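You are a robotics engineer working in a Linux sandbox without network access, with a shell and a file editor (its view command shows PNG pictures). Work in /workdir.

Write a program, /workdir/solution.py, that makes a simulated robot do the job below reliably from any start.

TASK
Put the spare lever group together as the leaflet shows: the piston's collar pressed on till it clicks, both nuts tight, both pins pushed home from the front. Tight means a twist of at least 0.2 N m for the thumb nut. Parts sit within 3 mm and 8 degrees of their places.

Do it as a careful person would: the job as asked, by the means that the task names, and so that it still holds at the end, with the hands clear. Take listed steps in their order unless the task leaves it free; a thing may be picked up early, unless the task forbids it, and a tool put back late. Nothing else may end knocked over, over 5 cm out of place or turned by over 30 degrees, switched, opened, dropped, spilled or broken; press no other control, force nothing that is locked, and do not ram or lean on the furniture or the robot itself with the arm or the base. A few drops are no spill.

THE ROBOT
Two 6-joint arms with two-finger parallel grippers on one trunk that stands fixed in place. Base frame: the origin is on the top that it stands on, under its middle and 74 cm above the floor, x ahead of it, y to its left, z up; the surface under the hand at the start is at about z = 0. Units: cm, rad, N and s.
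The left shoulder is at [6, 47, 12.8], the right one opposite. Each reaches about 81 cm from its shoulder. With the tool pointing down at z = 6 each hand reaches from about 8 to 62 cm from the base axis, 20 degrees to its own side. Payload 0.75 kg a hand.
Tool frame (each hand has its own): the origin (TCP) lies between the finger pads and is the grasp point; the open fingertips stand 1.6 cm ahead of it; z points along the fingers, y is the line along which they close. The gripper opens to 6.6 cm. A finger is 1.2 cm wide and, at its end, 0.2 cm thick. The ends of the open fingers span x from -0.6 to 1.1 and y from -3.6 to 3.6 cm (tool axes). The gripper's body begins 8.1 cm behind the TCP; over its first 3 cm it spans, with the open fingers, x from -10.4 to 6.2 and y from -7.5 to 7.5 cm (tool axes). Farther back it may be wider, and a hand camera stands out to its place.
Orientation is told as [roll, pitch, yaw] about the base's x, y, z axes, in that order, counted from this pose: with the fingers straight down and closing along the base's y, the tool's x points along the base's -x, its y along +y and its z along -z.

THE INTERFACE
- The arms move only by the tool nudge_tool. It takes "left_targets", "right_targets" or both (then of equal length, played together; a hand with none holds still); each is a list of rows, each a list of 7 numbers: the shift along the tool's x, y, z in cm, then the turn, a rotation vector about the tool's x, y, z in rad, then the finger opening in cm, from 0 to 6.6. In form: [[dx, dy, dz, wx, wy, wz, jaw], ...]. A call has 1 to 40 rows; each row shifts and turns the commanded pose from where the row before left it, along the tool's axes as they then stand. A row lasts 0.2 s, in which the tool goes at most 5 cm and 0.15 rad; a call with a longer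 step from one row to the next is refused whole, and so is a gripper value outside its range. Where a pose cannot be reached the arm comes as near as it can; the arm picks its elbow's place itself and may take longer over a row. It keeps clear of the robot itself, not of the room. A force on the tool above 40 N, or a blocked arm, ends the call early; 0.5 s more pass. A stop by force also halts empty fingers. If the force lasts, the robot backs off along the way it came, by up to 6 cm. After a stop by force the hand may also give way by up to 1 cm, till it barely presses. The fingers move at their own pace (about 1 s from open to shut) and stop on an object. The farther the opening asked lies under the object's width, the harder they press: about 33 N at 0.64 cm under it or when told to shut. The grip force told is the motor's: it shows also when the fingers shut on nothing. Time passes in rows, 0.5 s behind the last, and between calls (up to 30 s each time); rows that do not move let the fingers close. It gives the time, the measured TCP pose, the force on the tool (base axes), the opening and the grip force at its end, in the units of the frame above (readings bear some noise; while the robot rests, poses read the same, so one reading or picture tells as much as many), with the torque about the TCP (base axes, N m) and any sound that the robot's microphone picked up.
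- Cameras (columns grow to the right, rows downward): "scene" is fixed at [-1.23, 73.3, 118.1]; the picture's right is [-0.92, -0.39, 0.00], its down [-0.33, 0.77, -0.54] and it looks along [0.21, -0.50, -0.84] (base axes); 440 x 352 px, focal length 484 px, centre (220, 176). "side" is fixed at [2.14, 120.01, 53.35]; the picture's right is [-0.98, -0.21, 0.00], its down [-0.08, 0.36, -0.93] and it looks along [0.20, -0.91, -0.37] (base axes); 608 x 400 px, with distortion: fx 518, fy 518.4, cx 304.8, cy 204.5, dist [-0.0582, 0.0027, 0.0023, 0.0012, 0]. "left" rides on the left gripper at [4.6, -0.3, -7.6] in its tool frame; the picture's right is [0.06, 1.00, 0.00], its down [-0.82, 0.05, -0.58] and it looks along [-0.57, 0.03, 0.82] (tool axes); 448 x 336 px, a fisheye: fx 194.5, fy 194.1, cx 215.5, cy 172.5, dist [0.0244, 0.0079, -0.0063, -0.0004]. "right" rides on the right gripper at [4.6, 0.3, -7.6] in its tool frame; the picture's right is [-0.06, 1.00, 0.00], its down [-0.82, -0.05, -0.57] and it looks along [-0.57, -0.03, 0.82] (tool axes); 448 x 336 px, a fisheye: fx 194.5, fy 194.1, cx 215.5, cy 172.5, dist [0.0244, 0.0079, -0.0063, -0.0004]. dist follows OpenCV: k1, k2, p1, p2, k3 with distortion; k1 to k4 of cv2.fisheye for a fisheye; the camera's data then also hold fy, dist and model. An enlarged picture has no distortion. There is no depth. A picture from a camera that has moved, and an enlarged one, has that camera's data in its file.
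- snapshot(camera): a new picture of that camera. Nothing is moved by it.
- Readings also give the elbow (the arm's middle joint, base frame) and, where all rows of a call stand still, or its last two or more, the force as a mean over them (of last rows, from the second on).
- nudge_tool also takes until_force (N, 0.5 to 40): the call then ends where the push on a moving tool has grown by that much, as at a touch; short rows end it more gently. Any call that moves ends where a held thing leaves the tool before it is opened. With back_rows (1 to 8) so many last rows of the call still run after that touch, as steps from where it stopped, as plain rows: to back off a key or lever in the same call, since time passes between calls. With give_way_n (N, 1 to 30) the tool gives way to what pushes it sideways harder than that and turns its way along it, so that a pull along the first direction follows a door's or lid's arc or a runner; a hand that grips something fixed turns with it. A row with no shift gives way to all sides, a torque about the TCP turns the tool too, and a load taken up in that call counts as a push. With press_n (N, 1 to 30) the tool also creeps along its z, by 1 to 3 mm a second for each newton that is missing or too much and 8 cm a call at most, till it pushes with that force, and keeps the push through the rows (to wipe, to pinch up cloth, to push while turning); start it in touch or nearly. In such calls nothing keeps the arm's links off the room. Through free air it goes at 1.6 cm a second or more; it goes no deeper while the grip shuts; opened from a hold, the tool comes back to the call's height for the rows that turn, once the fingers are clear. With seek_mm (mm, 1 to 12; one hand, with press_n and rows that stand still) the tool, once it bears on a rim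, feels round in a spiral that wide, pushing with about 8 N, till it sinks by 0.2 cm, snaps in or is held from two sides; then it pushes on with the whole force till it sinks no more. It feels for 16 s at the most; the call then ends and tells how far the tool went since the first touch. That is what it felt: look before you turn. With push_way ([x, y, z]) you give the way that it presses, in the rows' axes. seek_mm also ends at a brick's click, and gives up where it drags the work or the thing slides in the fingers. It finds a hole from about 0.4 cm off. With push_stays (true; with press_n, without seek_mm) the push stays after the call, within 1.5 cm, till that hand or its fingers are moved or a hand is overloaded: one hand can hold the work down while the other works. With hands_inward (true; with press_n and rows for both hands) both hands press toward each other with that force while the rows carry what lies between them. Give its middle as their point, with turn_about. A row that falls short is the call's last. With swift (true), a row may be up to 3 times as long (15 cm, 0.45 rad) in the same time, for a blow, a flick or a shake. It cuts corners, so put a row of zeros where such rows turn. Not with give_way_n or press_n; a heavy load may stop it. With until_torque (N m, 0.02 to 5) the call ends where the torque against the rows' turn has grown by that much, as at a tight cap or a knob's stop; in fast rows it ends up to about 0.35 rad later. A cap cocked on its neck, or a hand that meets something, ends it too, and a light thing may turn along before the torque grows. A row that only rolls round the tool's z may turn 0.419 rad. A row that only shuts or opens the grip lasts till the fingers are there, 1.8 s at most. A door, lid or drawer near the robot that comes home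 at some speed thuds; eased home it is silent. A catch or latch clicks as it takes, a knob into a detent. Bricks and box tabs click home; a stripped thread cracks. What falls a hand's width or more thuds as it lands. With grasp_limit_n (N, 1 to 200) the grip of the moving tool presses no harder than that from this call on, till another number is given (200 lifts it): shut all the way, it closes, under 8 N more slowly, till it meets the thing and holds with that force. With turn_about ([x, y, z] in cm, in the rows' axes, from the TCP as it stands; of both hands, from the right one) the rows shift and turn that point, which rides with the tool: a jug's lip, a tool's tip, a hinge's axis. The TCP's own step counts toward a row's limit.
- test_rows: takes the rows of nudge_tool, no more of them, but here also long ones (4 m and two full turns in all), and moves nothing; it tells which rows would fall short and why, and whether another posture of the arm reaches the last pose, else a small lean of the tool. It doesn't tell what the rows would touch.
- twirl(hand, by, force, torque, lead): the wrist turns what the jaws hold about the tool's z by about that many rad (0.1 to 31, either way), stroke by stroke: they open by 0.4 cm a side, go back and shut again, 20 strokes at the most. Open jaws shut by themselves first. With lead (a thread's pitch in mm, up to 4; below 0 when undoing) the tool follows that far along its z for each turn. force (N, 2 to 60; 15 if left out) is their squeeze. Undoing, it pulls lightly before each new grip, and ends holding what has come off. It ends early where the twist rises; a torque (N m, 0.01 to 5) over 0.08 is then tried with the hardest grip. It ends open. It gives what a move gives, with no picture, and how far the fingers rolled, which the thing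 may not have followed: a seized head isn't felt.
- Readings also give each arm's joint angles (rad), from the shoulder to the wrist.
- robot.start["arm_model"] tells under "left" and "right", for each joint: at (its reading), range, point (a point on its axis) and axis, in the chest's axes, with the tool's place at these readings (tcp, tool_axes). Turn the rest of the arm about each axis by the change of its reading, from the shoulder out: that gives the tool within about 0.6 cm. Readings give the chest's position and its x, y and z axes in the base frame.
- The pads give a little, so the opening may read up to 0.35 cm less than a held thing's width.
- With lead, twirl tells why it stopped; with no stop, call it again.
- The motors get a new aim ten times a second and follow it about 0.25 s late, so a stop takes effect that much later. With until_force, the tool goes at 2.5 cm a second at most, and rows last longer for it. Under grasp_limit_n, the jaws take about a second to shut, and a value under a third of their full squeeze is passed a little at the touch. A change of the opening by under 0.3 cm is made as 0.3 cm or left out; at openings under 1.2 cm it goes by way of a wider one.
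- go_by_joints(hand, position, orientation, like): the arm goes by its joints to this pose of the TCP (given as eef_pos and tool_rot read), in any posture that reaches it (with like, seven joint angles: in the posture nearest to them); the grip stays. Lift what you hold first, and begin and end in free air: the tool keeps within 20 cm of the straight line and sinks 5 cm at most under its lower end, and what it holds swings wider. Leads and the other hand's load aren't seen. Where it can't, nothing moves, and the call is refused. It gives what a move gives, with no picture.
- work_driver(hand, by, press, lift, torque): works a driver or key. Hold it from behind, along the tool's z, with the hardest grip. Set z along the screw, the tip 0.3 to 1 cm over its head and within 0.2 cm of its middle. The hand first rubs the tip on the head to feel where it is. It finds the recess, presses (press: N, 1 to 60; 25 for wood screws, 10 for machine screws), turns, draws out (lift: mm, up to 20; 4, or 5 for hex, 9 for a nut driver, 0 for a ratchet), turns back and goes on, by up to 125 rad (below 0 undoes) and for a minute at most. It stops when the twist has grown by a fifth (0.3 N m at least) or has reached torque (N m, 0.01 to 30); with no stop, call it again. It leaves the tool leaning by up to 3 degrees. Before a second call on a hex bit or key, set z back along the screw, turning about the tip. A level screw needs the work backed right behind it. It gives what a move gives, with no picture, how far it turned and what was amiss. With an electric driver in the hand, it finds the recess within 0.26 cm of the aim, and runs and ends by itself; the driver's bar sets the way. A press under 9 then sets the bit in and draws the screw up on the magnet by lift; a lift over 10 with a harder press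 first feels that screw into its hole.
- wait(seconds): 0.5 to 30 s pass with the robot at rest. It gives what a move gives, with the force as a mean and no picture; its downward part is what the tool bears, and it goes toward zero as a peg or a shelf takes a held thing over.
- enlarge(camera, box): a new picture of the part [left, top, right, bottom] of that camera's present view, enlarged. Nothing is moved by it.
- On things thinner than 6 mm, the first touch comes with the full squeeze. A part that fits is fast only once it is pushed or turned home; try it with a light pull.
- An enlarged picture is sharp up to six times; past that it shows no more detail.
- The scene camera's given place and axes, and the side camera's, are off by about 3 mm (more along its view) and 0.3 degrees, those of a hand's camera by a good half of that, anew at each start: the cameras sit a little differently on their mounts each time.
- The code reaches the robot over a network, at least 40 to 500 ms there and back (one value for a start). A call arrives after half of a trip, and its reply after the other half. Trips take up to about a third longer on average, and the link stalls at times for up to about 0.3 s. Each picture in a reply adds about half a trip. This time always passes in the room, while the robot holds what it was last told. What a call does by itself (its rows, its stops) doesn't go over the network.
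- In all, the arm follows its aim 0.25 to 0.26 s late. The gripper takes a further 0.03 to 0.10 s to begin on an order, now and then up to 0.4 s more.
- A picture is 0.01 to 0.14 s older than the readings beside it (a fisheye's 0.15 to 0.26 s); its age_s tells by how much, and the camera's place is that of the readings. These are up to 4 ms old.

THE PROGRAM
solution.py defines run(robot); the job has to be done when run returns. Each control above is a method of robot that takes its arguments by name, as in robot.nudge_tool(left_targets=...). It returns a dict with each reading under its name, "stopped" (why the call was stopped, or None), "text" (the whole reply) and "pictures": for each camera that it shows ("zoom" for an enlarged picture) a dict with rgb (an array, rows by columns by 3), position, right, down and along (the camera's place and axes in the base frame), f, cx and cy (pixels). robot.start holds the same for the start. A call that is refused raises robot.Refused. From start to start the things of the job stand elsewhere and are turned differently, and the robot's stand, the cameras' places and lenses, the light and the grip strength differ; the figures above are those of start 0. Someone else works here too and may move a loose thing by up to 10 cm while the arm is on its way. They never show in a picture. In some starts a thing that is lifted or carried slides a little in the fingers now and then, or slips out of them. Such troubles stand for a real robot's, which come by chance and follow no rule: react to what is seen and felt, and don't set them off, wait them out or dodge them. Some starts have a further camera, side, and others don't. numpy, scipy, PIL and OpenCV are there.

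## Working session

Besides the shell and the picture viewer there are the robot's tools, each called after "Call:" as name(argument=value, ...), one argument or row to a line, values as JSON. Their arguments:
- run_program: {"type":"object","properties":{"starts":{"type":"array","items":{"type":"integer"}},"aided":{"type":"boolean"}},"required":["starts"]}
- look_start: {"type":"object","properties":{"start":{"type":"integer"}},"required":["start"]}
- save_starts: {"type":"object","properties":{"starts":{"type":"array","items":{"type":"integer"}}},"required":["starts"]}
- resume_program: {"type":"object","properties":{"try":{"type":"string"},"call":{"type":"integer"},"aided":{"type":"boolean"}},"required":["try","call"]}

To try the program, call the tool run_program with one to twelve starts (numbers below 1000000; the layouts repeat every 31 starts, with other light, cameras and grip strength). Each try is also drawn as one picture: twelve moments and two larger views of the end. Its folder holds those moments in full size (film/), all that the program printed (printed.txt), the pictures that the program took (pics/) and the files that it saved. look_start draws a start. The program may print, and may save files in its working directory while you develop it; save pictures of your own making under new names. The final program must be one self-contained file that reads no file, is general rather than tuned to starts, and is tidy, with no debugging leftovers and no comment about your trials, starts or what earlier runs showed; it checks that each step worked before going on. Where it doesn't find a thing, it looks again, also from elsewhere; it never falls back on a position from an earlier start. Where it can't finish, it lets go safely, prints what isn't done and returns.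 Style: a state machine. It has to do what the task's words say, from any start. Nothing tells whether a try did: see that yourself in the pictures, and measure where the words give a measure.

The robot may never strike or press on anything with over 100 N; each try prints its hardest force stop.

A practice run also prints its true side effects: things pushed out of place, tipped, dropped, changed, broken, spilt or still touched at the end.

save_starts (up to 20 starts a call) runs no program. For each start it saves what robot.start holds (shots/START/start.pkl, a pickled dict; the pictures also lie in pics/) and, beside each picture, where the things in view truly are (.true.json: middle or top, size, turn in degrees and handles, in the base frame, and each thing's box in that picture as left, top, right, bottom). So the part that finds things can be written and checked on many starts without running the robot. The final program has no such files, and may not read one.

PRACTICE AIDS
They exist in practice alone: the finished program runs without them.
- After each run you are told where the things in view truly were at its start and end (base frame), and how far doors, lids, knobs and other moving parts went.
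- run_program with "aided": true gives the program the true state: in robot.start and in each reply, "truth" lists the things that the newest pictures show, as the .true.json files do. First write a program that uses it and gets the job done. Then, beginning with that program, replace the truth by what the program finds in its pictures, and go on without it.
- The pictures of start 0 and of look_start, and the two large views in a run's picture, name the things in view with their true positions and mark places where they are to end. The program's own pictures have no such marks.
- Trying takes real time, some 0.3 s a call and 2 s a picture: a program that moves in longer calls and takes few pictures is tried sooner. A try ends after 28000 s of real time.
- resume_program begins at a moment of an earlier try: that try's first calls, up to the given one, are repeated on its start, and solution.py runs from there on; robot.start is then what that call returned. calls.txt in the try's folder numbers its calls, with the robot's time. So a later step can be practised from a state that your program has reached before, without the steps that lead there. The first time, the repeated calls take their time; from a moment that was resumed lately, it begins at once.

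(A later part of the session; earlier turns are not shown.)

```bash
cd /workdir; ls; wc -l src/*.py dev/*.py; cat src/a_geom.py src/b_shapes.py
```

```text
dev
pics
runs
shots
solution.py
src
start0
   106 src/a_geom.py
   153 src/b_shapes.py
   205 src/c_parts.py
   200 src/d_vision.py
   108 src/e_belief.py
   179 src/f_arms.py
   182 src/g_plan.py
   101 src/h_moves.py
   169 src/i_cell.py
   134 src/j_hands.py
    26 dev/ba0.py
    47 dev/base0.py
    11 dev/build.py
    14 dev/c1.py
    17 dev/c2.py
    16 dev/c3.py
    26 dev/c4.py
    51 dev/c5.py
    50 dev/e2.py
    53 dev/e3.py
    27 dev/e4.py
    16 dev/e5.py
    23 dev/em1.py
    26 dev/em2.py
    55 dev/expl.py
    16 dev/f1.py
    16 dev/fr1.py
    15 dev/fr2.py
    11 dev/fr3.py
    25 dev/g1.py
     9 dev/gridview.py
   137 dev/harness.py
    40 dev/kin0.py
    24 dev/lay.py
    64 dev/models_p.py
    14 dev/mont.py
    10 dev/off.py
    59 dev/tools.py
    34 dev/x1.py
    28 dev/x2.py
    20 dev/x3.py
    18 dev/x4.py
  2535 total
import itertools
import math

import cv2
import numpy as np
from scipy.spatial import ConvexHull
from scipy.spatial.transform import Rotation

# ---------------------------------------------------------------- geometry (cm, rad)

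EYE = np.eye(3)
UP = np.array([0.0, 0.0, 1.0])
DOWNWARD = np.diag([-1.0, 1.0, -1.0])


def rot(v):
    return cv2.Rodrigues(np.asarray(v, float).reshape(3, 1))[0]


def rotvec(R):
    return Rotation.from_matrix(R).as_rotvec()


def rot_x(a):
    c, s = math.cos(a), math.sin(a)
    return np.array([[1.0, 0, 0], [0, c, -s], [0, s, c]])


def rot_y(a):
    c, s = math.cos(a), math.sin(a)
    return np.array([[c, 0, s], [0, 1.0, 0], [-s, 0, c]])


def rot_z(a):
    c, s = math.cos(a), math.sin(a)
    return np.array([[c, -s, 0], [s, c, 0], [0, 0, 1.0]])


def frame(R=EYE, p=(0, 0, 0)):
    M = np.eye(4)
    M[:3, :3] = R
    M[:3, 3] = p
    return M


def shift(x=0.0, y=0.0, z=0.0):
    return frame(EYE, (x, y, z))


def flat(x, y, z=0.0, yaw=0.0):
    return frame(rot_z(yaw), (x, y, z))


def inv(M):
    return frame(M[:3, :3].T, -M[:3, :3].T @ M[:3, 3])


def carry(M, points):
    return np.asarray(points, float) @ M[:3, :3].T + M[:3, 3]


def yaw_of(M):
    return math.atan2(M[1, 0] - M[0, 1], M[0, 0] + M[1, 1])


def tilt_of(M):
    return math.acos(min(1.0, max(-1.0, M[2, 2])))


def wrap(a, period=2 * math.pi):
    return (a + period / 2) % period - period / 2


def norm(v):
    return float(np.linalg.norm(v))


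def unit(v):
    v = np.asarray(v, float)
    return v / np.maximum(np.linalg.norm(v, axis=-1, keepdims=True), 1e-12)


def skew(v):
    return np.array([[0, -v[2], v[1]], [v[2], 0, -v[0]], [-v[1], v[0], 0.0]])


def nudged(M, step):
    """The pose M shifted by step[:3] and turned by step[3:] about its origin, in its parent's axes."""
    return frame(rot(step[3:]) @ M[:3, :3], M[:3, 3] + step[:3])


def gap(M, goal):
    """The step for which nudged(M, step) is the goal."""
    return np.r_[goal[:3, 3] - M[:3, 3], rotvec(goal[:3, :3] @ M[:3, :3].T)]


def blend(A, B, t):
    return nudged(A, gap(A, B) * t)


def turn_onto(a, b):
    """The least rotation that takes the direction a to the direction b."""
    axis = np.cross(a, b)
    return rot(unit(axis) * math.atan2(norm(axis), float(np.dot(a, b))))


# ---------------------------------------------------------------- shapes: their edges, and what they hide

class Lathe:
    """A surface of revolution about the z axis of `at`, from a profile of (radius, z) points.

    `mute` lists the profile points whose circles are not drawn; `walls` lists the
    profile segments that show an outline (all, if left out).
    """

    def __init__(self, profile, at=np.eye(4), mute=(), walls=None, tag=""):
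        self.profile, self.at, self.tag = np.array(profile, float), at, tag
        self.back, self.mute = np.linalg.inv(at), mute
        self.walls = range(len(profile) - 1) if walls is None else walls

    def edges(self, eye, step):
        points, tangents = [], []
        for i, (r, z) in enumerate(self.profile):
            if r > 0 and i not in self.mute:
                a = np.linspace(0, 2 * math.pi, max(12, int(2 * math.pi * r / step)), endpoint=False)
                points.append(np.c_[r * np.cos(a), r * np.sin(a), np.full(len(a), z)])
                tangents.append(np.c_[-np.sin(a), np.cos(a), 0 * a])
        e = carry(self.back, eye)
        for i in self.walls:
            (r0, z0), (r1, z1) = self.profile[i], self.profile[i + 1]
            if abs(z1 - z0) < 0.25:
                continue
            c = (r0 + (r1 - r0) / (z1 - z0) * (e[2] - z0)) / max(math.hypot(e[0], e[1]), 1e-6)
            if abs(c) < 1:
                for a in math.atan2(e[1], e[0]) + np.array([1, -1]) * math.acos(c):
                    p, d = line_samples((r0 * math.cos(a), r0 * math.sin(a), z0),
                                        (r1 * math.cos(a), r1 * math.sin(a), z1), step)
                    points.append(p)
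                    tangents.append(d)
        if not points:
            return np.zeros((0, 3)), np.zeros((0, 3))
        return carry(self.at, np.vstack(points)), np.vstack(tangents) @ self.at[:3, :3].T

    def hides(self, eye, points, last):
        e = carry(self.back, eye)
        d = carry(self.back, points) - e
        dd, ed, ee = d[:, 0] ** 2 + d[:, 1] ** 2, d[:, :2] @ e[:2], e[:2] @ e[:2]
        hidden = np.zeros(len(d), bool)
        if not (ee - ed ** 2 / (dd + 1e-12) < self.profile[:, 0].max() ** 2).any():
            return hidden
        for (r0, z0), (r1, z1) in zip(self.profile, self.profile[1:]):
            if abs(z1 - z0) < 1e-6:
                t = (z0 - e[2]) / (d[:, 2] + 1e-12)
                r = np.sqrt(np.abs(ee + 2 * ed * t + dd * t * t))
                hidden |= (t > 0) & (t < last) & (r > min(r0, r1)) & (r < max(r0, r1))
                continue
            k = (r1 - r0) / (z1 - z0)
            m, n = r0 + k * (e[2] - z0), k * d[:, 2]
            a, b, c = dd - n * n + 1e-12, ed - m * n, ee - m * m
            disc = b * b - a * c
            root = np.sqrt(np.maximum(disc, 0))
            for t in ((-b - root) / a, (-b + root) / a):
                z = e[2] + t * d[:, 2]
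                hidden |= (disc > 1e-7 * np.abs(b * b)) & (t > 0) & (t < last) & (z > min(z0, z1)) & (z < max(z0, z1))
        return hidden


class Hull:
    """A convex solid, given by its corners and by the lines on it that show as edges.

    `holes` are (centre, axis, radius) of round holes that one can look into.
    """

    def __init__(self, corners, lines=(), holes=(), at=np.eye(4), tag=""):
        self.corners, self.tag = carry(at, corners), tag
        self.lines = [carry(at, line) for line in lines]
        self.holes = [(carry(at, c), at[:3, :3] @ np.array(a, float), r) for c, a, r in holes]
        self.planes = np.unique(ConvexHull(self.corners).equations.round(6), axis=0)

    def edges(self, eye, step):
        parts = [line_samples(a, b, step) for a, b in self.lines]
        if not parts:
            return np.zeros((0, 3)), np.zeros((0, 3))
        return np.vstack([p for p, _ in parts]), np.vstack([d for _, d in parts])

    def hides(self, eye, points, last):
        d = points - eye
        height = self.planes[:, :3] @ eye + self.planes[:, 3] + 0.004
        rate = d @ self.planes[:, :3].T + 1e-12
        t = -height / rate
        enter = np.where(rate < 0, t, 0).max(1)
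        leave = np.where(rate > 0, t, 9e9).min(1)
        hidden = (enter < leave) & (enter < last)
        for centre, axis, radius in self.holes:
            off = eye + d * enter[:, None] - centre
            hidden &= np.linalg.norm(off - np.outer(off @ axis, axis), axis=1) > radius
        return hidden

    def distance(self, points):
        return (points @ self.planes[:, :3].T + self.planes[:, 3]).max(1)


def line_samples(a, b, step):
    a, b = np.array(a, float), np.array(b, float)
    n = max(1, int(round(norm(b - a) / step)))
    return a + np.outer((np.arange(n) + 0.5) / n, b - a), np.tile(unit(b - a), (n, 1))


def outline(x0, x1, y0, y1, r=0.0, n=4):
    """A rectangle with corners rounded by r."""
    if r == 0:
        return [(x1, y1), (x0, y1), (x0, y0), (x1, y0)]
    centres = outline(x0 + r, x1 - r, y0 + r, y1 - r)
    return [(x + r * math.cos(a), y + r * math.sin(a)) for i, (x, y) in enumerate(centres)
            for a in np.linspace(i, i + 1, n + 1) * math.pi / 2]


def loop(corners):
    return list(zip(corners, corners[1:] + corners[:1]))


def prism(shape, z0, z1, at=np.eye(4), holes=(), top=None, draw="bts", tag=""):
    """A solid between `shape` at z0 and `top` at z1; `draw` picks its bottom, top and side edges."""
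    low = [(x, y, z0) for x, y in shape]
    high = [(x, y, z1) for x, y in (top or shape)]
    lines = (loop(low) if "b" in draw else []) + (loop(high) if "t" in draw else [])
    if "s" in draw and len(shape) == 4:
        lines += list(zip(low, high))
    return Hull(low + high, lines, holes, at, tag)


def box(x0, x1, y0, y1, z0, z1, **more):
    return prism(outline(x0, x1, y0, y1), z0, z1, **more)


def bore(radius, chamfer, z0, z1, at=np.eye(4), tag=""):
    """The wall of a through hole with a chamfer at each end."""
    return Lathe([(radius + chamfer, z0), (radius, z0 + chamfer), (radius, z1 - chamfer), (radius + chamfer, z1)],
                 at, walls=(), tag=tag)


def visible_edges(body, eye, step, blockers=()):
    """Points and tangents on the edges of a body (a list of shapes) that an eye sees, and the shape of each.

    `blockers` are (pose, body) of other things, in this body's frame.
    """
    parts = [shape.edges(eye, step) for shape in body]
    points, tangents = np.vstack([p for p, _ in parts]), np.vstack([d for _, d in parts])
    owner = np.concatenate([np.full(len(p), i) for i, (p, _) in enumerate(parts)])
    for pose, shapes in [(np.eye(4), body)] + list(blockers):
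        back = inv(pose)
        for shape in shapes:
            if len(points):
                last = 1 - 0.04 / np.linalg.norm(points - eye, axis=1)
                keep = ~shape.hides(carry(back, eye), carry(back, points), last)
                points, tangents, owner = points[keep], tangents[keep], owner[keep]
    return points, tangents, owner
```

```bash
cd /workdir; cat src/c_parts.py src/d_vision.py
```

```text
# ---------------------------------------------------------------- solids, for keeping clear

def block(x0, x1, y0, y1, z0, z1, corner=0.0, hole=0.0, at=np.eye(4)):
    """A solid: its pose, and its half sizes, corner radius and the radius of a hole along its z."""
    middle = shift((x0 + x1) / 2, (y0 + y1) / 2, (z0 + z1) / 2)
    return at @ middle, np.array([(x1 - x0) / 2, (y1 - y0) / 2, (z1 - z0) / 2, corner, hole])


def column(r, z0, z1, hole=0.0, at=np.eye(4)):
    return block(-r, r, -r, r, z0, z1, r, hole, at)


def posed(pose, solids):
    return [(pose @ at, size) for at, size in solids]


def skin(corners, spacing):
    """Points on the sides of a solid given by two matching loops of corners, and on its ends."""
    low, high = (np.array(c, float) for c in corners)
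    levels = np.linspace(0, 1, int(math.ceil(np.linalg.norm(high - low, axis=1).max() / spacing)) + 1)
    points = []
    for t in levels:
        ring = low + (high - low) * t
        for a, b in zip(ring, np.roll(ring, -1, 0)):
            points.append(np.linspace(a, b, int(math.ceil(norm(b - a) / spacing + 1e-6)), endpoint=False))
    for ring in (low, high):
        n = int(math.ceil(max(norm(ring[1] - ring[0]), norm(ring[2] - ring[1])) / spacing)) + 1
        points += [np.linspace(a, b, n)[1:-1] for a, b in
                   zip(np.linspace(ring[0], ring[1], n)[1:-1], np.linspace(ring[3], ring[2], n)[1:-1])]
    return np.vstack(points)


def solid_skin(solid, spacing):
    at, (x, y, z, corner, hole) = solid
    points = skin([[(a, b, h) for a, b in outline(-x, x, -y, y)] for h in (-z, z)], spacing)
    core = np.clip(points[:, :2], [corner - x, corner - y], [x - corner, y - corner])
    off = points[:, :2] - core
    points[:, :2] = core + off * np.minimum(1, corner / (np.linalg.norm(off, axis=1, keepdims=True) + 1e-9))
    return carry(at, points[np.hypot(points[:, 0], points[:, 1]) >= hole])


class Room:
    """Solids, the table and other clutter, with the distance from points to the nearest of them."""

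    def __init__(self, solids, clutter=None, table=True):
        self.back = np.array([inv(at)[:3] for at, _ in solids]).reshape(-1, 3, 4)
        self.size = np.array([size for _, size in solids]).reshape(-1, 5)
        self.clutter, self.table = clutter, table

    def distance(self, points, within=6.0):
        nearest = np.minimum(points[:, 2], within) if self.table else np.full(len(points), within)
        if self.clutter:
            nearest = np.minimum(nearest, self.clutter.distance(points))
        middle = (points.min(0) + points.max(0)) / 2
        span = norm(points.max(0) - middle) + within
        near = np.linalg.norm(np.maximum(np.abs(self.back @ np.r_[middle, 1]) - self.size[:, :3], 0), axis=1) < span
        if near.any():
            local = np.abs(self.back[near, :, :3] @ points.T + self.back[near, :, 3:])
            x, y, z, corner, hole = self.size[near].T[:, :, None]
            across = outside(local[:, 0] - x + corner, local[:, 1] - y + corner) - corner
            across = np.where(hole > 0, np.maximum(across, hole - np.hypot(local[:, 0], local[:, 1])), across)
            nearest = np.minimum(nearest, outside(across, local[:, 2] - z).min(0))
        return nearest


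def outside(a, b):
    """The signed distance to the quadrant in which a and b are both below zero."""
    return np.hypot(np.maximum(a, 0), np.maximum(b, 0)) + np.minimum(np.maximum(a, b), 0)


# ---------------------------------------------------------------- the parts, each in its own frame

class Kind:
    """A kind of part: the shapes that show, the solids to keep clear of, and its symmetry about z (0: round)."""

    def __init__(self, name, body, solids, symmetry):
        self.name, self.body, self.solids, self.symmetry = name, body, solids, symmetry
        self.points = np.vstack([solid_skin(s, 0.9) for s in solids])
        self.low, self.high = self.points.min(0), self.points.max(0)
        self.middle = (self.low + self.high) / 2
        self.radius = float(np.linalg.norm(self.points - self.middle, axis=1).max())


ALONG_X, ALONG_Y = frame(rot_y(math.pi / 2)), frame(rot_x(-math.pi / 2))
POST_X, STUD_Y, STUD_TOP, PIVOT_Z, ROD_TOP, LINER_TOP = -4.8, 4.6, 11.52, 14.8, 15.8, 9.4


def tongue(x, hole_z):
    """The flat end with a cross hole that the post and the piston rod have."""
    flats = outline(x - 0.68, x + 0.68, -0.4, 0.4)
    return [prism(flats, hole_z - 0.8, hole_z + 0.68, holes=[((x, 0, hole_z), (0, 1, 0), 0.435)], tag="tongue"),
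            prism(flats, hole_z + 0.68, hole_z + 1, top=outline(x - 0.5, x + 0.5, -0.22, 0.22), draw="ts", tag="tongue"),
            bore(0.343, 0.08, -0.4, 0.4, shift(x, 0, hole_z) @ ALONG_Y, tag="tongue")]


def ring(inner, outer, c, squash=0.0):
    """A ring with chamfers, squashed along its y by a share of its width."""
    return [Lathe([(inner, c), (inner, 0.8 - c), (inner + c, 0.8), (outer - c, 0.8), (outer, 0.8 - c), (outer, c),
                   (outer - c, 0), (inner + c, 0), (inner, c)], np.diag([1, 1 - squash, 1, 1]),
                  walls=(4,), mute=(6, 7, 8))]


def seal_body(width=4.8):
    return ring(1.45, 2.4, 0.08, max(0.0, 1 - (width + 0.05) / 4.8))


def cheek(y0, y1):
    pivots = (0.0, POST_X)
    return [prism(outline(-6.0, 2.6, -0.8, 0.8, 0.27, 2), y0, y1, ALONG_Y,
                  holes=[((x, 0, 0), (0, 0, 1), 0.435) for x in pivots]),
            *(bore(0.344, 0.08, y0, y1, shift(x) @ ALONG_Y) for x in pivots)]


HEAD = Kind(
    "group head",
    [box(-6.56, 14.58, -5.35, 5.35, 0, 1.2),
     box(4.8, 10.86, -4.31, -2.9, 1.1, 1.22, draw="t", tag="label"),
     Lathe([(3.9, 1.2), (3.9, 2.24), (3.4, 2.74), (3.4, 8.12)], mute=(0, 2, 3), walls=()),
     prism(outline(-3.5, 3.5, -5.8, 5.8, 1.58), 8.12, 9.12, holes=[((0, 0, 0), (0, 0, 1), 2.865)]),
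     Lathe([(2.855, 9.12), (2.745, 9.01), (2.745, 3.0)], mute=(2,), walls=()),
     *(Lathe([(0.38, 9.12), (0.38, STUD_TOP - 0.08), (0.3, STUD_TOP), (0, STUD_TOP)], shift(0, y))
       for y in (STUD_Y, -STUD_Y)),
     Lathe([(0.795, 1.2), (0.795, 14.0), (0, 14.0)], shift(POST_X), mute=(0,)),
     *tongue(POST_X, PIVOT_Z),
     box(11.55, 13.51, -1.27, 1.27, 1.2, 13.58)],
    [block(-6.56, 14.58, -5.35, 5.35, 0, 1.2), column(3.9, 1.2, 8.12, 2.745),
     block(-3.5, 3.5, -5.8, 5.8, 8.12, 9.12, 1.58, 2.745),
     column(0.38, 9.12, STUD_TOP, at=shift(0, STUD_Y)), column(0.38, 9.12, STUD_TOP, at=shift(0, -STUD_Y)),
     column(0.8, 1.2, 14.0, at=shift(POST_X)), block(POST_X - 0.68, POST_X + 0.68, -0.4, 0.4, 14.0, ROD_TOP),
     block(11.55, 13.51, -1.27, 1.27, 1.2, 13.58)], 1)
BOARD_BLOCKS = [(-11.5, 11.5, -13, 13, 0, 0.8), (1, 10, 0, 2.03, 0.8, 4.82), (-9.52, -2.56, 7.34, 10.71, 0.8, 3.03),
                (6, 8.48, 7.34, 10.71, 0.8, 2.75), (-10, -3.05, -0.37, 0.37, 0.8, 1.8), (-10, -3.05, -5.37, -4.63, 0.8, 1.8)]
BOARD = Kind("parts board", [box(*b) for b in BOARD_BLOCKS], [block(*b) for b in BOARD_BLOCKS], 1)
LINER = Kind(
    "liner",
    [Lathe([(2.42, 0), (2.42, 6.27), (2.55, 6.4), (3.0, 6.4), (3.0, 6.1), (2.715, 6.1), (2.715, 0.15), (2.565, 0),
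            (2.42, 0)], walls=(3, 5), mute=(7, 8))],
    [column(2.715, 0, 6.1, 2.42), column(3.0, 6.1, 6.4, 2.42)], 0)
PISTON = Kind(
    "piston",
    [Lathe([(0, 0), (2.35, 0), (2.35, 0.78), (1.39, 0.78), (1.39, 2.98), (1.19, 3.18), (0.795, 3.18)], tag="foot"),
     Lathe([(0.795, 3.18), (0.795, 10.93), (0.725, 11.0), (0, 11.0)], mute=(0,), tag="rod"),
     *tongue(0, 11.8)],
    [column(2.35, 0, 0.8), column(1.39, 0.8, 3.2), column(0.8, 3.2, 11.0), block(-0.68, 0.68, -0.4, 0.4, 11.0, 12.8)], 2)
SEAL = Kind("seal", seal_body(), [column(2.4, 0, 0.8, 1.45)], 0)
SPACER = Kind("spacer ring", ring(1.43, 2.3, 0.087), [column(2.3, 0, 0.8, 1.43)], 0)
COLLAR = Kind(
    "collar",
    [Lathe([(0.828, 0), (0.828, 1.6), (1.25, 1.6), (1.35, 1.5), (1.35, 0.4), (2.2, 0.4), (2.2, 0), (0.828, 0)],
           walls=(3, 5), mute=(7,))],
    [column(2.2, 0, 0.4, 0.83), column(1.35, 0.4, 1.6, 0.83)], 0)
COVER_HOLES = [(0, 0.845), (STUD_Y, 0.454), (-STUD_Y, 0.454)]
COVER = Kind(
    "cover",
    [prism(outline(-2.9, 2.9, -5.8, 5.8, 1.39), 0, 1, holes=[((0, y, 0), (0, 0, 1), r + 0.125) for y, r in COVER_HOLES]),
     *(bore(r, 0.115, 0, 1, shift(0, y)) for y, r in COVER_HOLES)],
    [block(-2.9, 2.9, -5.8, 5.8, 0, 1, 1.39, 0.845)], 2)
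NUT = Kind("thumb nut", [Lathe([(0, 0), (1.29, 0), (1.29, 1.6), (0, 1.6)])], [column(1.3, 0, 1.6)], 0)
LEVER = Kind(
    "lever",
    [*cheek(0.44, 0.84), *cheek(-0.84, -0.44), box(-4.08, -3.52, -0.44, 0.44, -0.8, 0.8),
     box(0.73, 2.6, -0.44, 0.44, -0.8, 0.8), Lathe([(0.48, 2.6), (0.48, 8.02)], ALONG_X),
     Lathe([(0, 8.02), (0.77, 8.02), (1.08, 9.19), (1.08, 16.02), (0.68, 16.84), (0, 16.84)], ALONG_X, mute=(2, 3))],
    [block(-6.0, 2.6, -0.84, 0.84, -0.8, 0.8), column(0.48, 2.6, 8.02, at=ALONG_X),
     column(1.1, 8.02, 16.84, at=ALONG_X)], 1)
PIN = Kind(
    "pin",
    [Lathe([(0, -1.6), (0.61, -1.6), (0.69, -1.52), (0.69, 0), (0.3, 0)], mute=(2,), tag="head"),
     Lathe([(0.3, 0), (0.3, 2.2), (0.12, 2.5), (0, 2.5)], mute=(0, 1), tag="shaft")],
    [column(0.69, -1.6, 0), column(0.3, 0, 2.5)], 0)

# Where the board keeps its parts.
ON_BOARD = [(COVER, shift(-6.54, -2.49, 1.8)), (LEVER, shift(-5.35, 9.03, 3.9)),
            (PIN, shift(2.97, -0.05, 3.37) @ ALONG_Y), (PIN, shift(8.0, -0.05, 3.37) @ ALONG_Y)]
BOARD_TOP = 0.8


# ---------------------------------------------------------------- the hand, in the tool's frame

JAW_MAX = 6.6
PINCH = np.array([0.385, 0.0, 1.575])  # between the ends of the fingertips
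FINGER_LOOPS = [[(x, y, z) for x, y in outline(*span)] for z, span in (
    (1.575, (-0.117, 0.888, -0.008, 0.15)), (-3.5, (-1.95, 1.82, 0.51, 2.62)), (-5.0, (-2.6, 2.4, 0.65, 2.8)),
    (-7.8, (-2.0, 2.0, 0.75, 2.8)))]
PALM = [block(-2.4, 2.4, -7.5, 7.5, -10.1, -7.7), block(2.4, 6.2, -1.4, 1.4, -9.8, -7.0),
        block(-11.0, -2.4, -2.3, 2.3, -14.5, -8.1), block(-3.2, 3.2, -3.5, 3.5, -22.0, -10.1)]
FINGER_SKIN = np.vstack([skin(FINGER_LOOPS[i:i + 2], spacing) for i, spacing in enumerate((0.5, 0.9, 1.2))])
PALM_SKIN = np.vstack([solid_skin(s, 1.6) for s in PALM])


def finger_points(width):
    side = FINGER_SKIN + (0, width / 2, 0)
    return np.vstack([side, side * (1, -1, 1)])


def finger_body(width):
    """The fingers as the hand's camera sees them."""
    body = []
    for sign in (1, -1):
        tip, root = ([(x, sign * (y + width / 2), z) for x, y, z in ring] for ring in FINGER_LOOPS[:2])
        half = [np.add(a, b) / 2 for a, b in zip(tip, root)]
        body.append(Hull(tip + root, [(tip[2], tip[3]), (tip[0], half[0]), (tip[2], half[2])]))
    return body


# ---------------------------------------------------------------- pictures, and fitting shapes to their edges

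class Picture:
    """A camera's picture with its lens; `pose` is the camera's place as the robot tells it."""

    BINS = 8

    def __init__(self, data):
        self.rgb = np.asarray(data["rgb"])
        self.height, self.width = self.rgb.shape[:2]
        self.f = np.array([data["f"], data.get("fy", data["f"])], float)
        self.centre = np.array([data["cx"], data["cy"]], float)
        self.lens, self.dist = data.get("model"), np.array(data.get("dist", ()), float)
        u, _, vt = np.linalg.svd(np.array([data["right"], data["down"], data["along"]], float).T)
        self.pose = frame(u @ vt, data["position"])
        self._gradient, self._maps = None, {}

    def project(self, points):
        """Pixels (whole numbers at their middles) of points given in the camera's axes."""
        points = np.asarray(points, float)
        xy, z = points[..., :2], points[..., 2:]
        if self.lens == "fisheye":
            r = np.linalg.norm(xy, axis=-1, keepdims=True) + 1e-9
            a = np.minimum(np.arctan2(r, z), 1.6)
            xy = xy / r * a * (1 + sum(k * a ** (2 * i + 2) for i, k in enumerate(self.dist)))
        else:
            xy = xy / np.maximum(z, 0.05)
            if len(self.dist):
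                k1, k2, p1, p2, k3 = self.dist
                x, y = xy[..., :1], xy[..., 1:]
                s = np.minimum(x * x + y * y, 2.0)
                xy = xy * (1 + k1 * s + k2 * s * s + k3 * s ** 3) + np.concatenate(
                    [2 * p1 * x * y + p2 * (s + 2 * x * x), p1 * (s + 2 * y * y) + 2 * p2 * x * y], -1)
        return xy * self.f + self.centre - 0.5

    def shows(self, uv, margin=3):
        inside = ((uv[..., 0] > margin) & (uv[..., 0] < self.width - 1 - margin)
                  & (uv[..., 1] > margin) & (uv[..., 1] < self.height - 1 - margin))
        if self.lens == "fisheye":
            inside &= np.linalg.norm((uv - self.centre) / self.f, axis=-1) < 1.08
        return inside

    @property
    def gradient(self):
        """Colour gradients along the columns and rows, with the darks stretched."""
        if self._gradient is None:
            image = cv2.GaussianBlur(np.sqrt(self.rgb.astype(np.float32) + 8) * 22, (0, 0), 0.7)
            self._gradient = [cv2.Sobel(image, cv2.CV_32F, i, 1 - i, ksize=3, scale=1 / 8) for i in (1, 0)]
        return self._gradient

    def edge_maps(self, blur):
        """For each direction, how near each pixel is to an edge that runs across it, from 0 to 1."""
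        if blur not in self._maps:
            gx, gy = self.gradient
            xx, yy, xy = (gx * gx).sum(2), (gy * gy).sum(2), (gx * gy).sum(2)
            angle = 0.5 * np.arctan2(2 * xy, xx - yy)
            power = np.sqrt(xx + yy)
            power = power ** 2 / (power ** 2 + 5.0 ** 2) * (power >= 0.8 * cv2.dilate(power, np.ones((3, 3))))
            disc = cv2.getStructuringElement(cv2.MORPH_ELLIPSE, (2 * int(blur) + 1,) * 2)
            maps = []
            for b in range(self.BINS):
                off = wrap(angle - b * math.pi / self.BINS, math.pi)
                near = cv2.dilate((power * np.exp(-(off / 0.33) ** 2)).astype(np.float32), disc)
                maps.append(cv2.GaussianBlur(near, (0, 0), 0.6 * blur))
            self._maps[blur] = np.array(maps)
        return self._maps[blur]

    def edges_across(self, uv, normal, reach):
        """The strength, from 0 to 1, and the exact offset of the edges on each normal within reach."""
        offsets = np.arange(-reach - 1, reach + 2, dtype=np.float32)
        along = np.c_[-normal[:, 1], normal[:, 0]]
        spots = uv[:, None] + normal[:, None] * offsets[None, :, None]
        gx, gy = (sum(cv2.remap(g, (spots + along[:, None] * s).astype(np.float32), None, cv2.INTER_LINEAR)
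                      for s in (-1.5, 0, 1.5)) / 3 for g in self.gradient)
        nx, ny = normal[:, 0, None, None], normal[:, 1, None, None]
        across = np.linalg.norm(gx * nx + gy * ny, axis=2)
        aside = np.linalg.norm(gy * nx - gx * ny, axis=2)[:, 1:-1]
        before, here, after = across[:, :-2], across[:, 1:-1], across[:, 2:]
        peak = (here > before) & (here >= after)
        fine = 0.5 * (before - after) / np.minimum(before - 2 * here + after, -1e-6)
        strength = peak * here ** 2 / (here ** 2 + 4.0 ** 2) * np.exp(-(np.arctan2(aside, here) / 0.45) ** 2)
        strength *= (here / (here + 25.0)) ** 0.3 * 1.25
        return np.minimum(strength, 1), offsets[1:-1] + np.clip(fine, -0.5, 0.5)


class Fit:
    """A body's pose in a camera's axes, what the edges tell about it, and how well they match."""

    def __init__(self, pose, info, score, count, by_shape):
        self.pose, self.info, self.score, self.count, self.by_shape = pose, info, score, count, by_shape


def edge_samples(picture, body, pose, blockers, spacing, most=900):
    """Evenly spread points on the body's edges that the picture should show."""
    eye = inv(pose)[:3, 3]
    pixel = max(norm(pose[:3, 3]), 6.0) / picture.f[0]
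    points, tangents, owner = visible_edges(body, eye, max(0.05, spacing * pixel),
                                            [(inv(pose) @ M, b) for M, b in blockers])
    uv, _, length = project_edges(picture, pose, points, tangents)
    keep = np.flatnonzero(picture.shows(uv) & (carry(pose, points)[:, 2] > 1) & (length * pixel > 0.2))
    if len(keep) > most:
        keep = keep[np.linspace(0, len(keep) - 1, most).astype(int)]
    return points[keep], tangents[keep], owner[keep]


def project_edges(picture, pose, points, tangents):
    uv = picture.project(carry(pose, points))
    run = (picture.project(carry(pose, points + 0.01 * tangents)) - uv) / 0.01
    return uv, unit(np.c_[-run[:, 1], run[:, 0]]), np.linalg.norm(run, axis=1)


def edge_slopes(picture, pose, points, normal):
    """How far each point moves along its normal, in pixels, for a step of the pose."""
    where = carry(pose, points)
    uv = picture.project(where)
    slope = np.stack([((picture.project(where + 1e-3 * e) - uv) * normal).sum(1) / 1e-3 for e in EYE], 1)
    return np.c_[slope, np.cross(where - pose[:3, 3], slope)]


def match_edges(picture, uv, normal, sigma):
    """For each point: the offset to its edge, the weight of that, and how sure the match is."""
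    strength, offset = picture.edges_across(uv, normal, int(math.ceil(3 * sigma)))
    near = strength * np.exp(-0.5 * (offset / sigma) ** 2)
    total = near.sum(1)
    return (near * offset).sum(1) / (total + 1e-9), total / (total + 0.15), near.max(1)


def refine(picture, body, pose, guess, spread, blockers=(), sigmas=(4, 2.5, 1.5, 1.0)):
    """Pull the pose onto the picture's edges; `guess` with its covariance `spread` holds what they leave open."""
    prior = np.linalg.inv(spread)
    for sigma in sigmas:
        points, tangents, owner = edge_samples(picture, body, pose, blockers, 4)
        if len(points) < 8:
            return None
        for _ in range(4):
            uv, normal, _ = project_edges(picture, pose, points, tangents)
            offset, weight, sure = match_edges(picture, uv, normal, sigma)
            slopes = edge_slopes(picture, pose, points, normal)
            weight = weight / (1.2 ** 2 + sigma ** 2)
            info = slopes.T @ (slopes * weight[:, None])
            step = np.linalg.solve(info + prior, slopes.T @ (weight * offset) * 1.3 + prior @ gap(pose, guess))
            pose = nudged(pose, step)
            if np.abs(slopes @ step).max() < 0.1 * sigma:
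                break
    by_shape = {}
    for tag in {shape.tag for shape in body}:
        mine = np.array([shape.tag == tag for shape in body])[owner]
        by_shape[tag] = (float(sure[mine].mean()) if mine.any() else 0.0, int(mine.sum()))
    return Fit(pose, info, float(sure.mean()), len(points), by_shape)


def slide(picture, body, pose, spread, blockers, tries):
    """Slide the body's outline over the picture as far as `spread` allows; gives the best places with their scores."""
    points, tangents, _ = edge_samples(picture, body, pose, blockers, 7, 260)
    if len(points) < 8:
        return []
    uv, normal, _ = project_edges(picture, pose, points, tangents)
    moves = np.stack([edge_slopes(picture, pose, points, np.tile(e, (len(points), 1))).mean(0) for e in np.eye(2)])
    wander = moves @ spread @ moves.T + np.eye(2)
    reach = np.minimum(3 * np.sqrt(np.diag(wander)), 130)
    pitch = max(1, int(round(reach.max() / 28)))
    du, dv = (np.arange(-(r // pitch), r // pitch + 1).astype(int) * pitch for r in reach)
    maps = picture.edge_maps(max(2, pitch))
    bins = np.round(np.arctan2(normal[:, 1], normal[:, 0]) / math.pi * picture.BINS).astype(int) % picture.BINS
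    u, v = np.round(uv[:, :1]).astype(int) + du, np.round(uv[:, 1:]).astype(int) + dv
    inside = ((v >= 0) & (v < picture.height))[:, :, None] & ((u >= 0) & (u < picture.width))[:, None, :]
    values = maps[bins[:, None, None], v.clip(0, picture.height - 1)[:, :, None], u.clip(0, picture.width - 1)[:, None, :]]
    offsets = np.stack(np.meshgrid(du, dv), -1)
    score = np.where(inside, values, 0.25).mean(0) - 0.004 * (offsets @ np.linalg.inv(wander) * offsets).sum(-1)
    score = score.astype(np.float32)
    peaks = np.argwhere(score >= cv2.dilate(score, np.ones((5, 5))))
    peaks = sorted(peaks, key=lambda p: -score[p[0], p[1]])[:tries]
    gain = spread @ moves.T @ np.linalg.inv(wander)
    return [(float(score[i, j]), nudged(pose, gain @ offsets[i, j])) for i, j in peaks]


def locate(picture, body, guess, spread, blockers=(), starts=None, tries=3):
    """The best fit of a body near a guess, in the camera's axes; None if the picture does not show it."""
    if starts is None:
        starts = [guess] + [nudged(guess, sign * s) for s in unsure_steps(picture, body, guess, spread)
                            for sign in (1, -1)]
    found = sorted((c for pose in starts for c in slide(picture, body, pose, spread, blockers, 2)), key=lambda c: -c[0])
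    fits = [refine(picture, body, pose, guess, spread, blockers) for _, pose in found[:tries]]
    fits = [f for f in fits if f]
    prior = np.linalg.inv(spread)
    return max(fits, key=lambda f: f.score - 0.002 * gap(f.pose, guess) @ prior @ gap(f.pose, guess), default=None)


def unsure_steps(picture, body, pose, spread):
    """Likely steps of the pose that change the outline by more than a slide."""
    points, tangents, _ = edge_samples(picture, body, pose, (), 10, 150)
    if len(points) < 8:
        return []
    slopes = [edge_slopes(picture, pose, points, np.tile(e, (len(points), 1))) for e in np.eye(2)]
    bend = np.vstack([s - s.mean(0) for s in slopes]) / math.sqrt(len(points))
    root = np.linalg.cholesky(spread)
    _, size, ways = np.linalg.svd(bend @ root, full_matrices=False)
    return [root @ way * k for s, way in zip(size[:3], ways) for k in ((0.8, 1.7) if s > 5 else (1.2,)) if s > 2]
```

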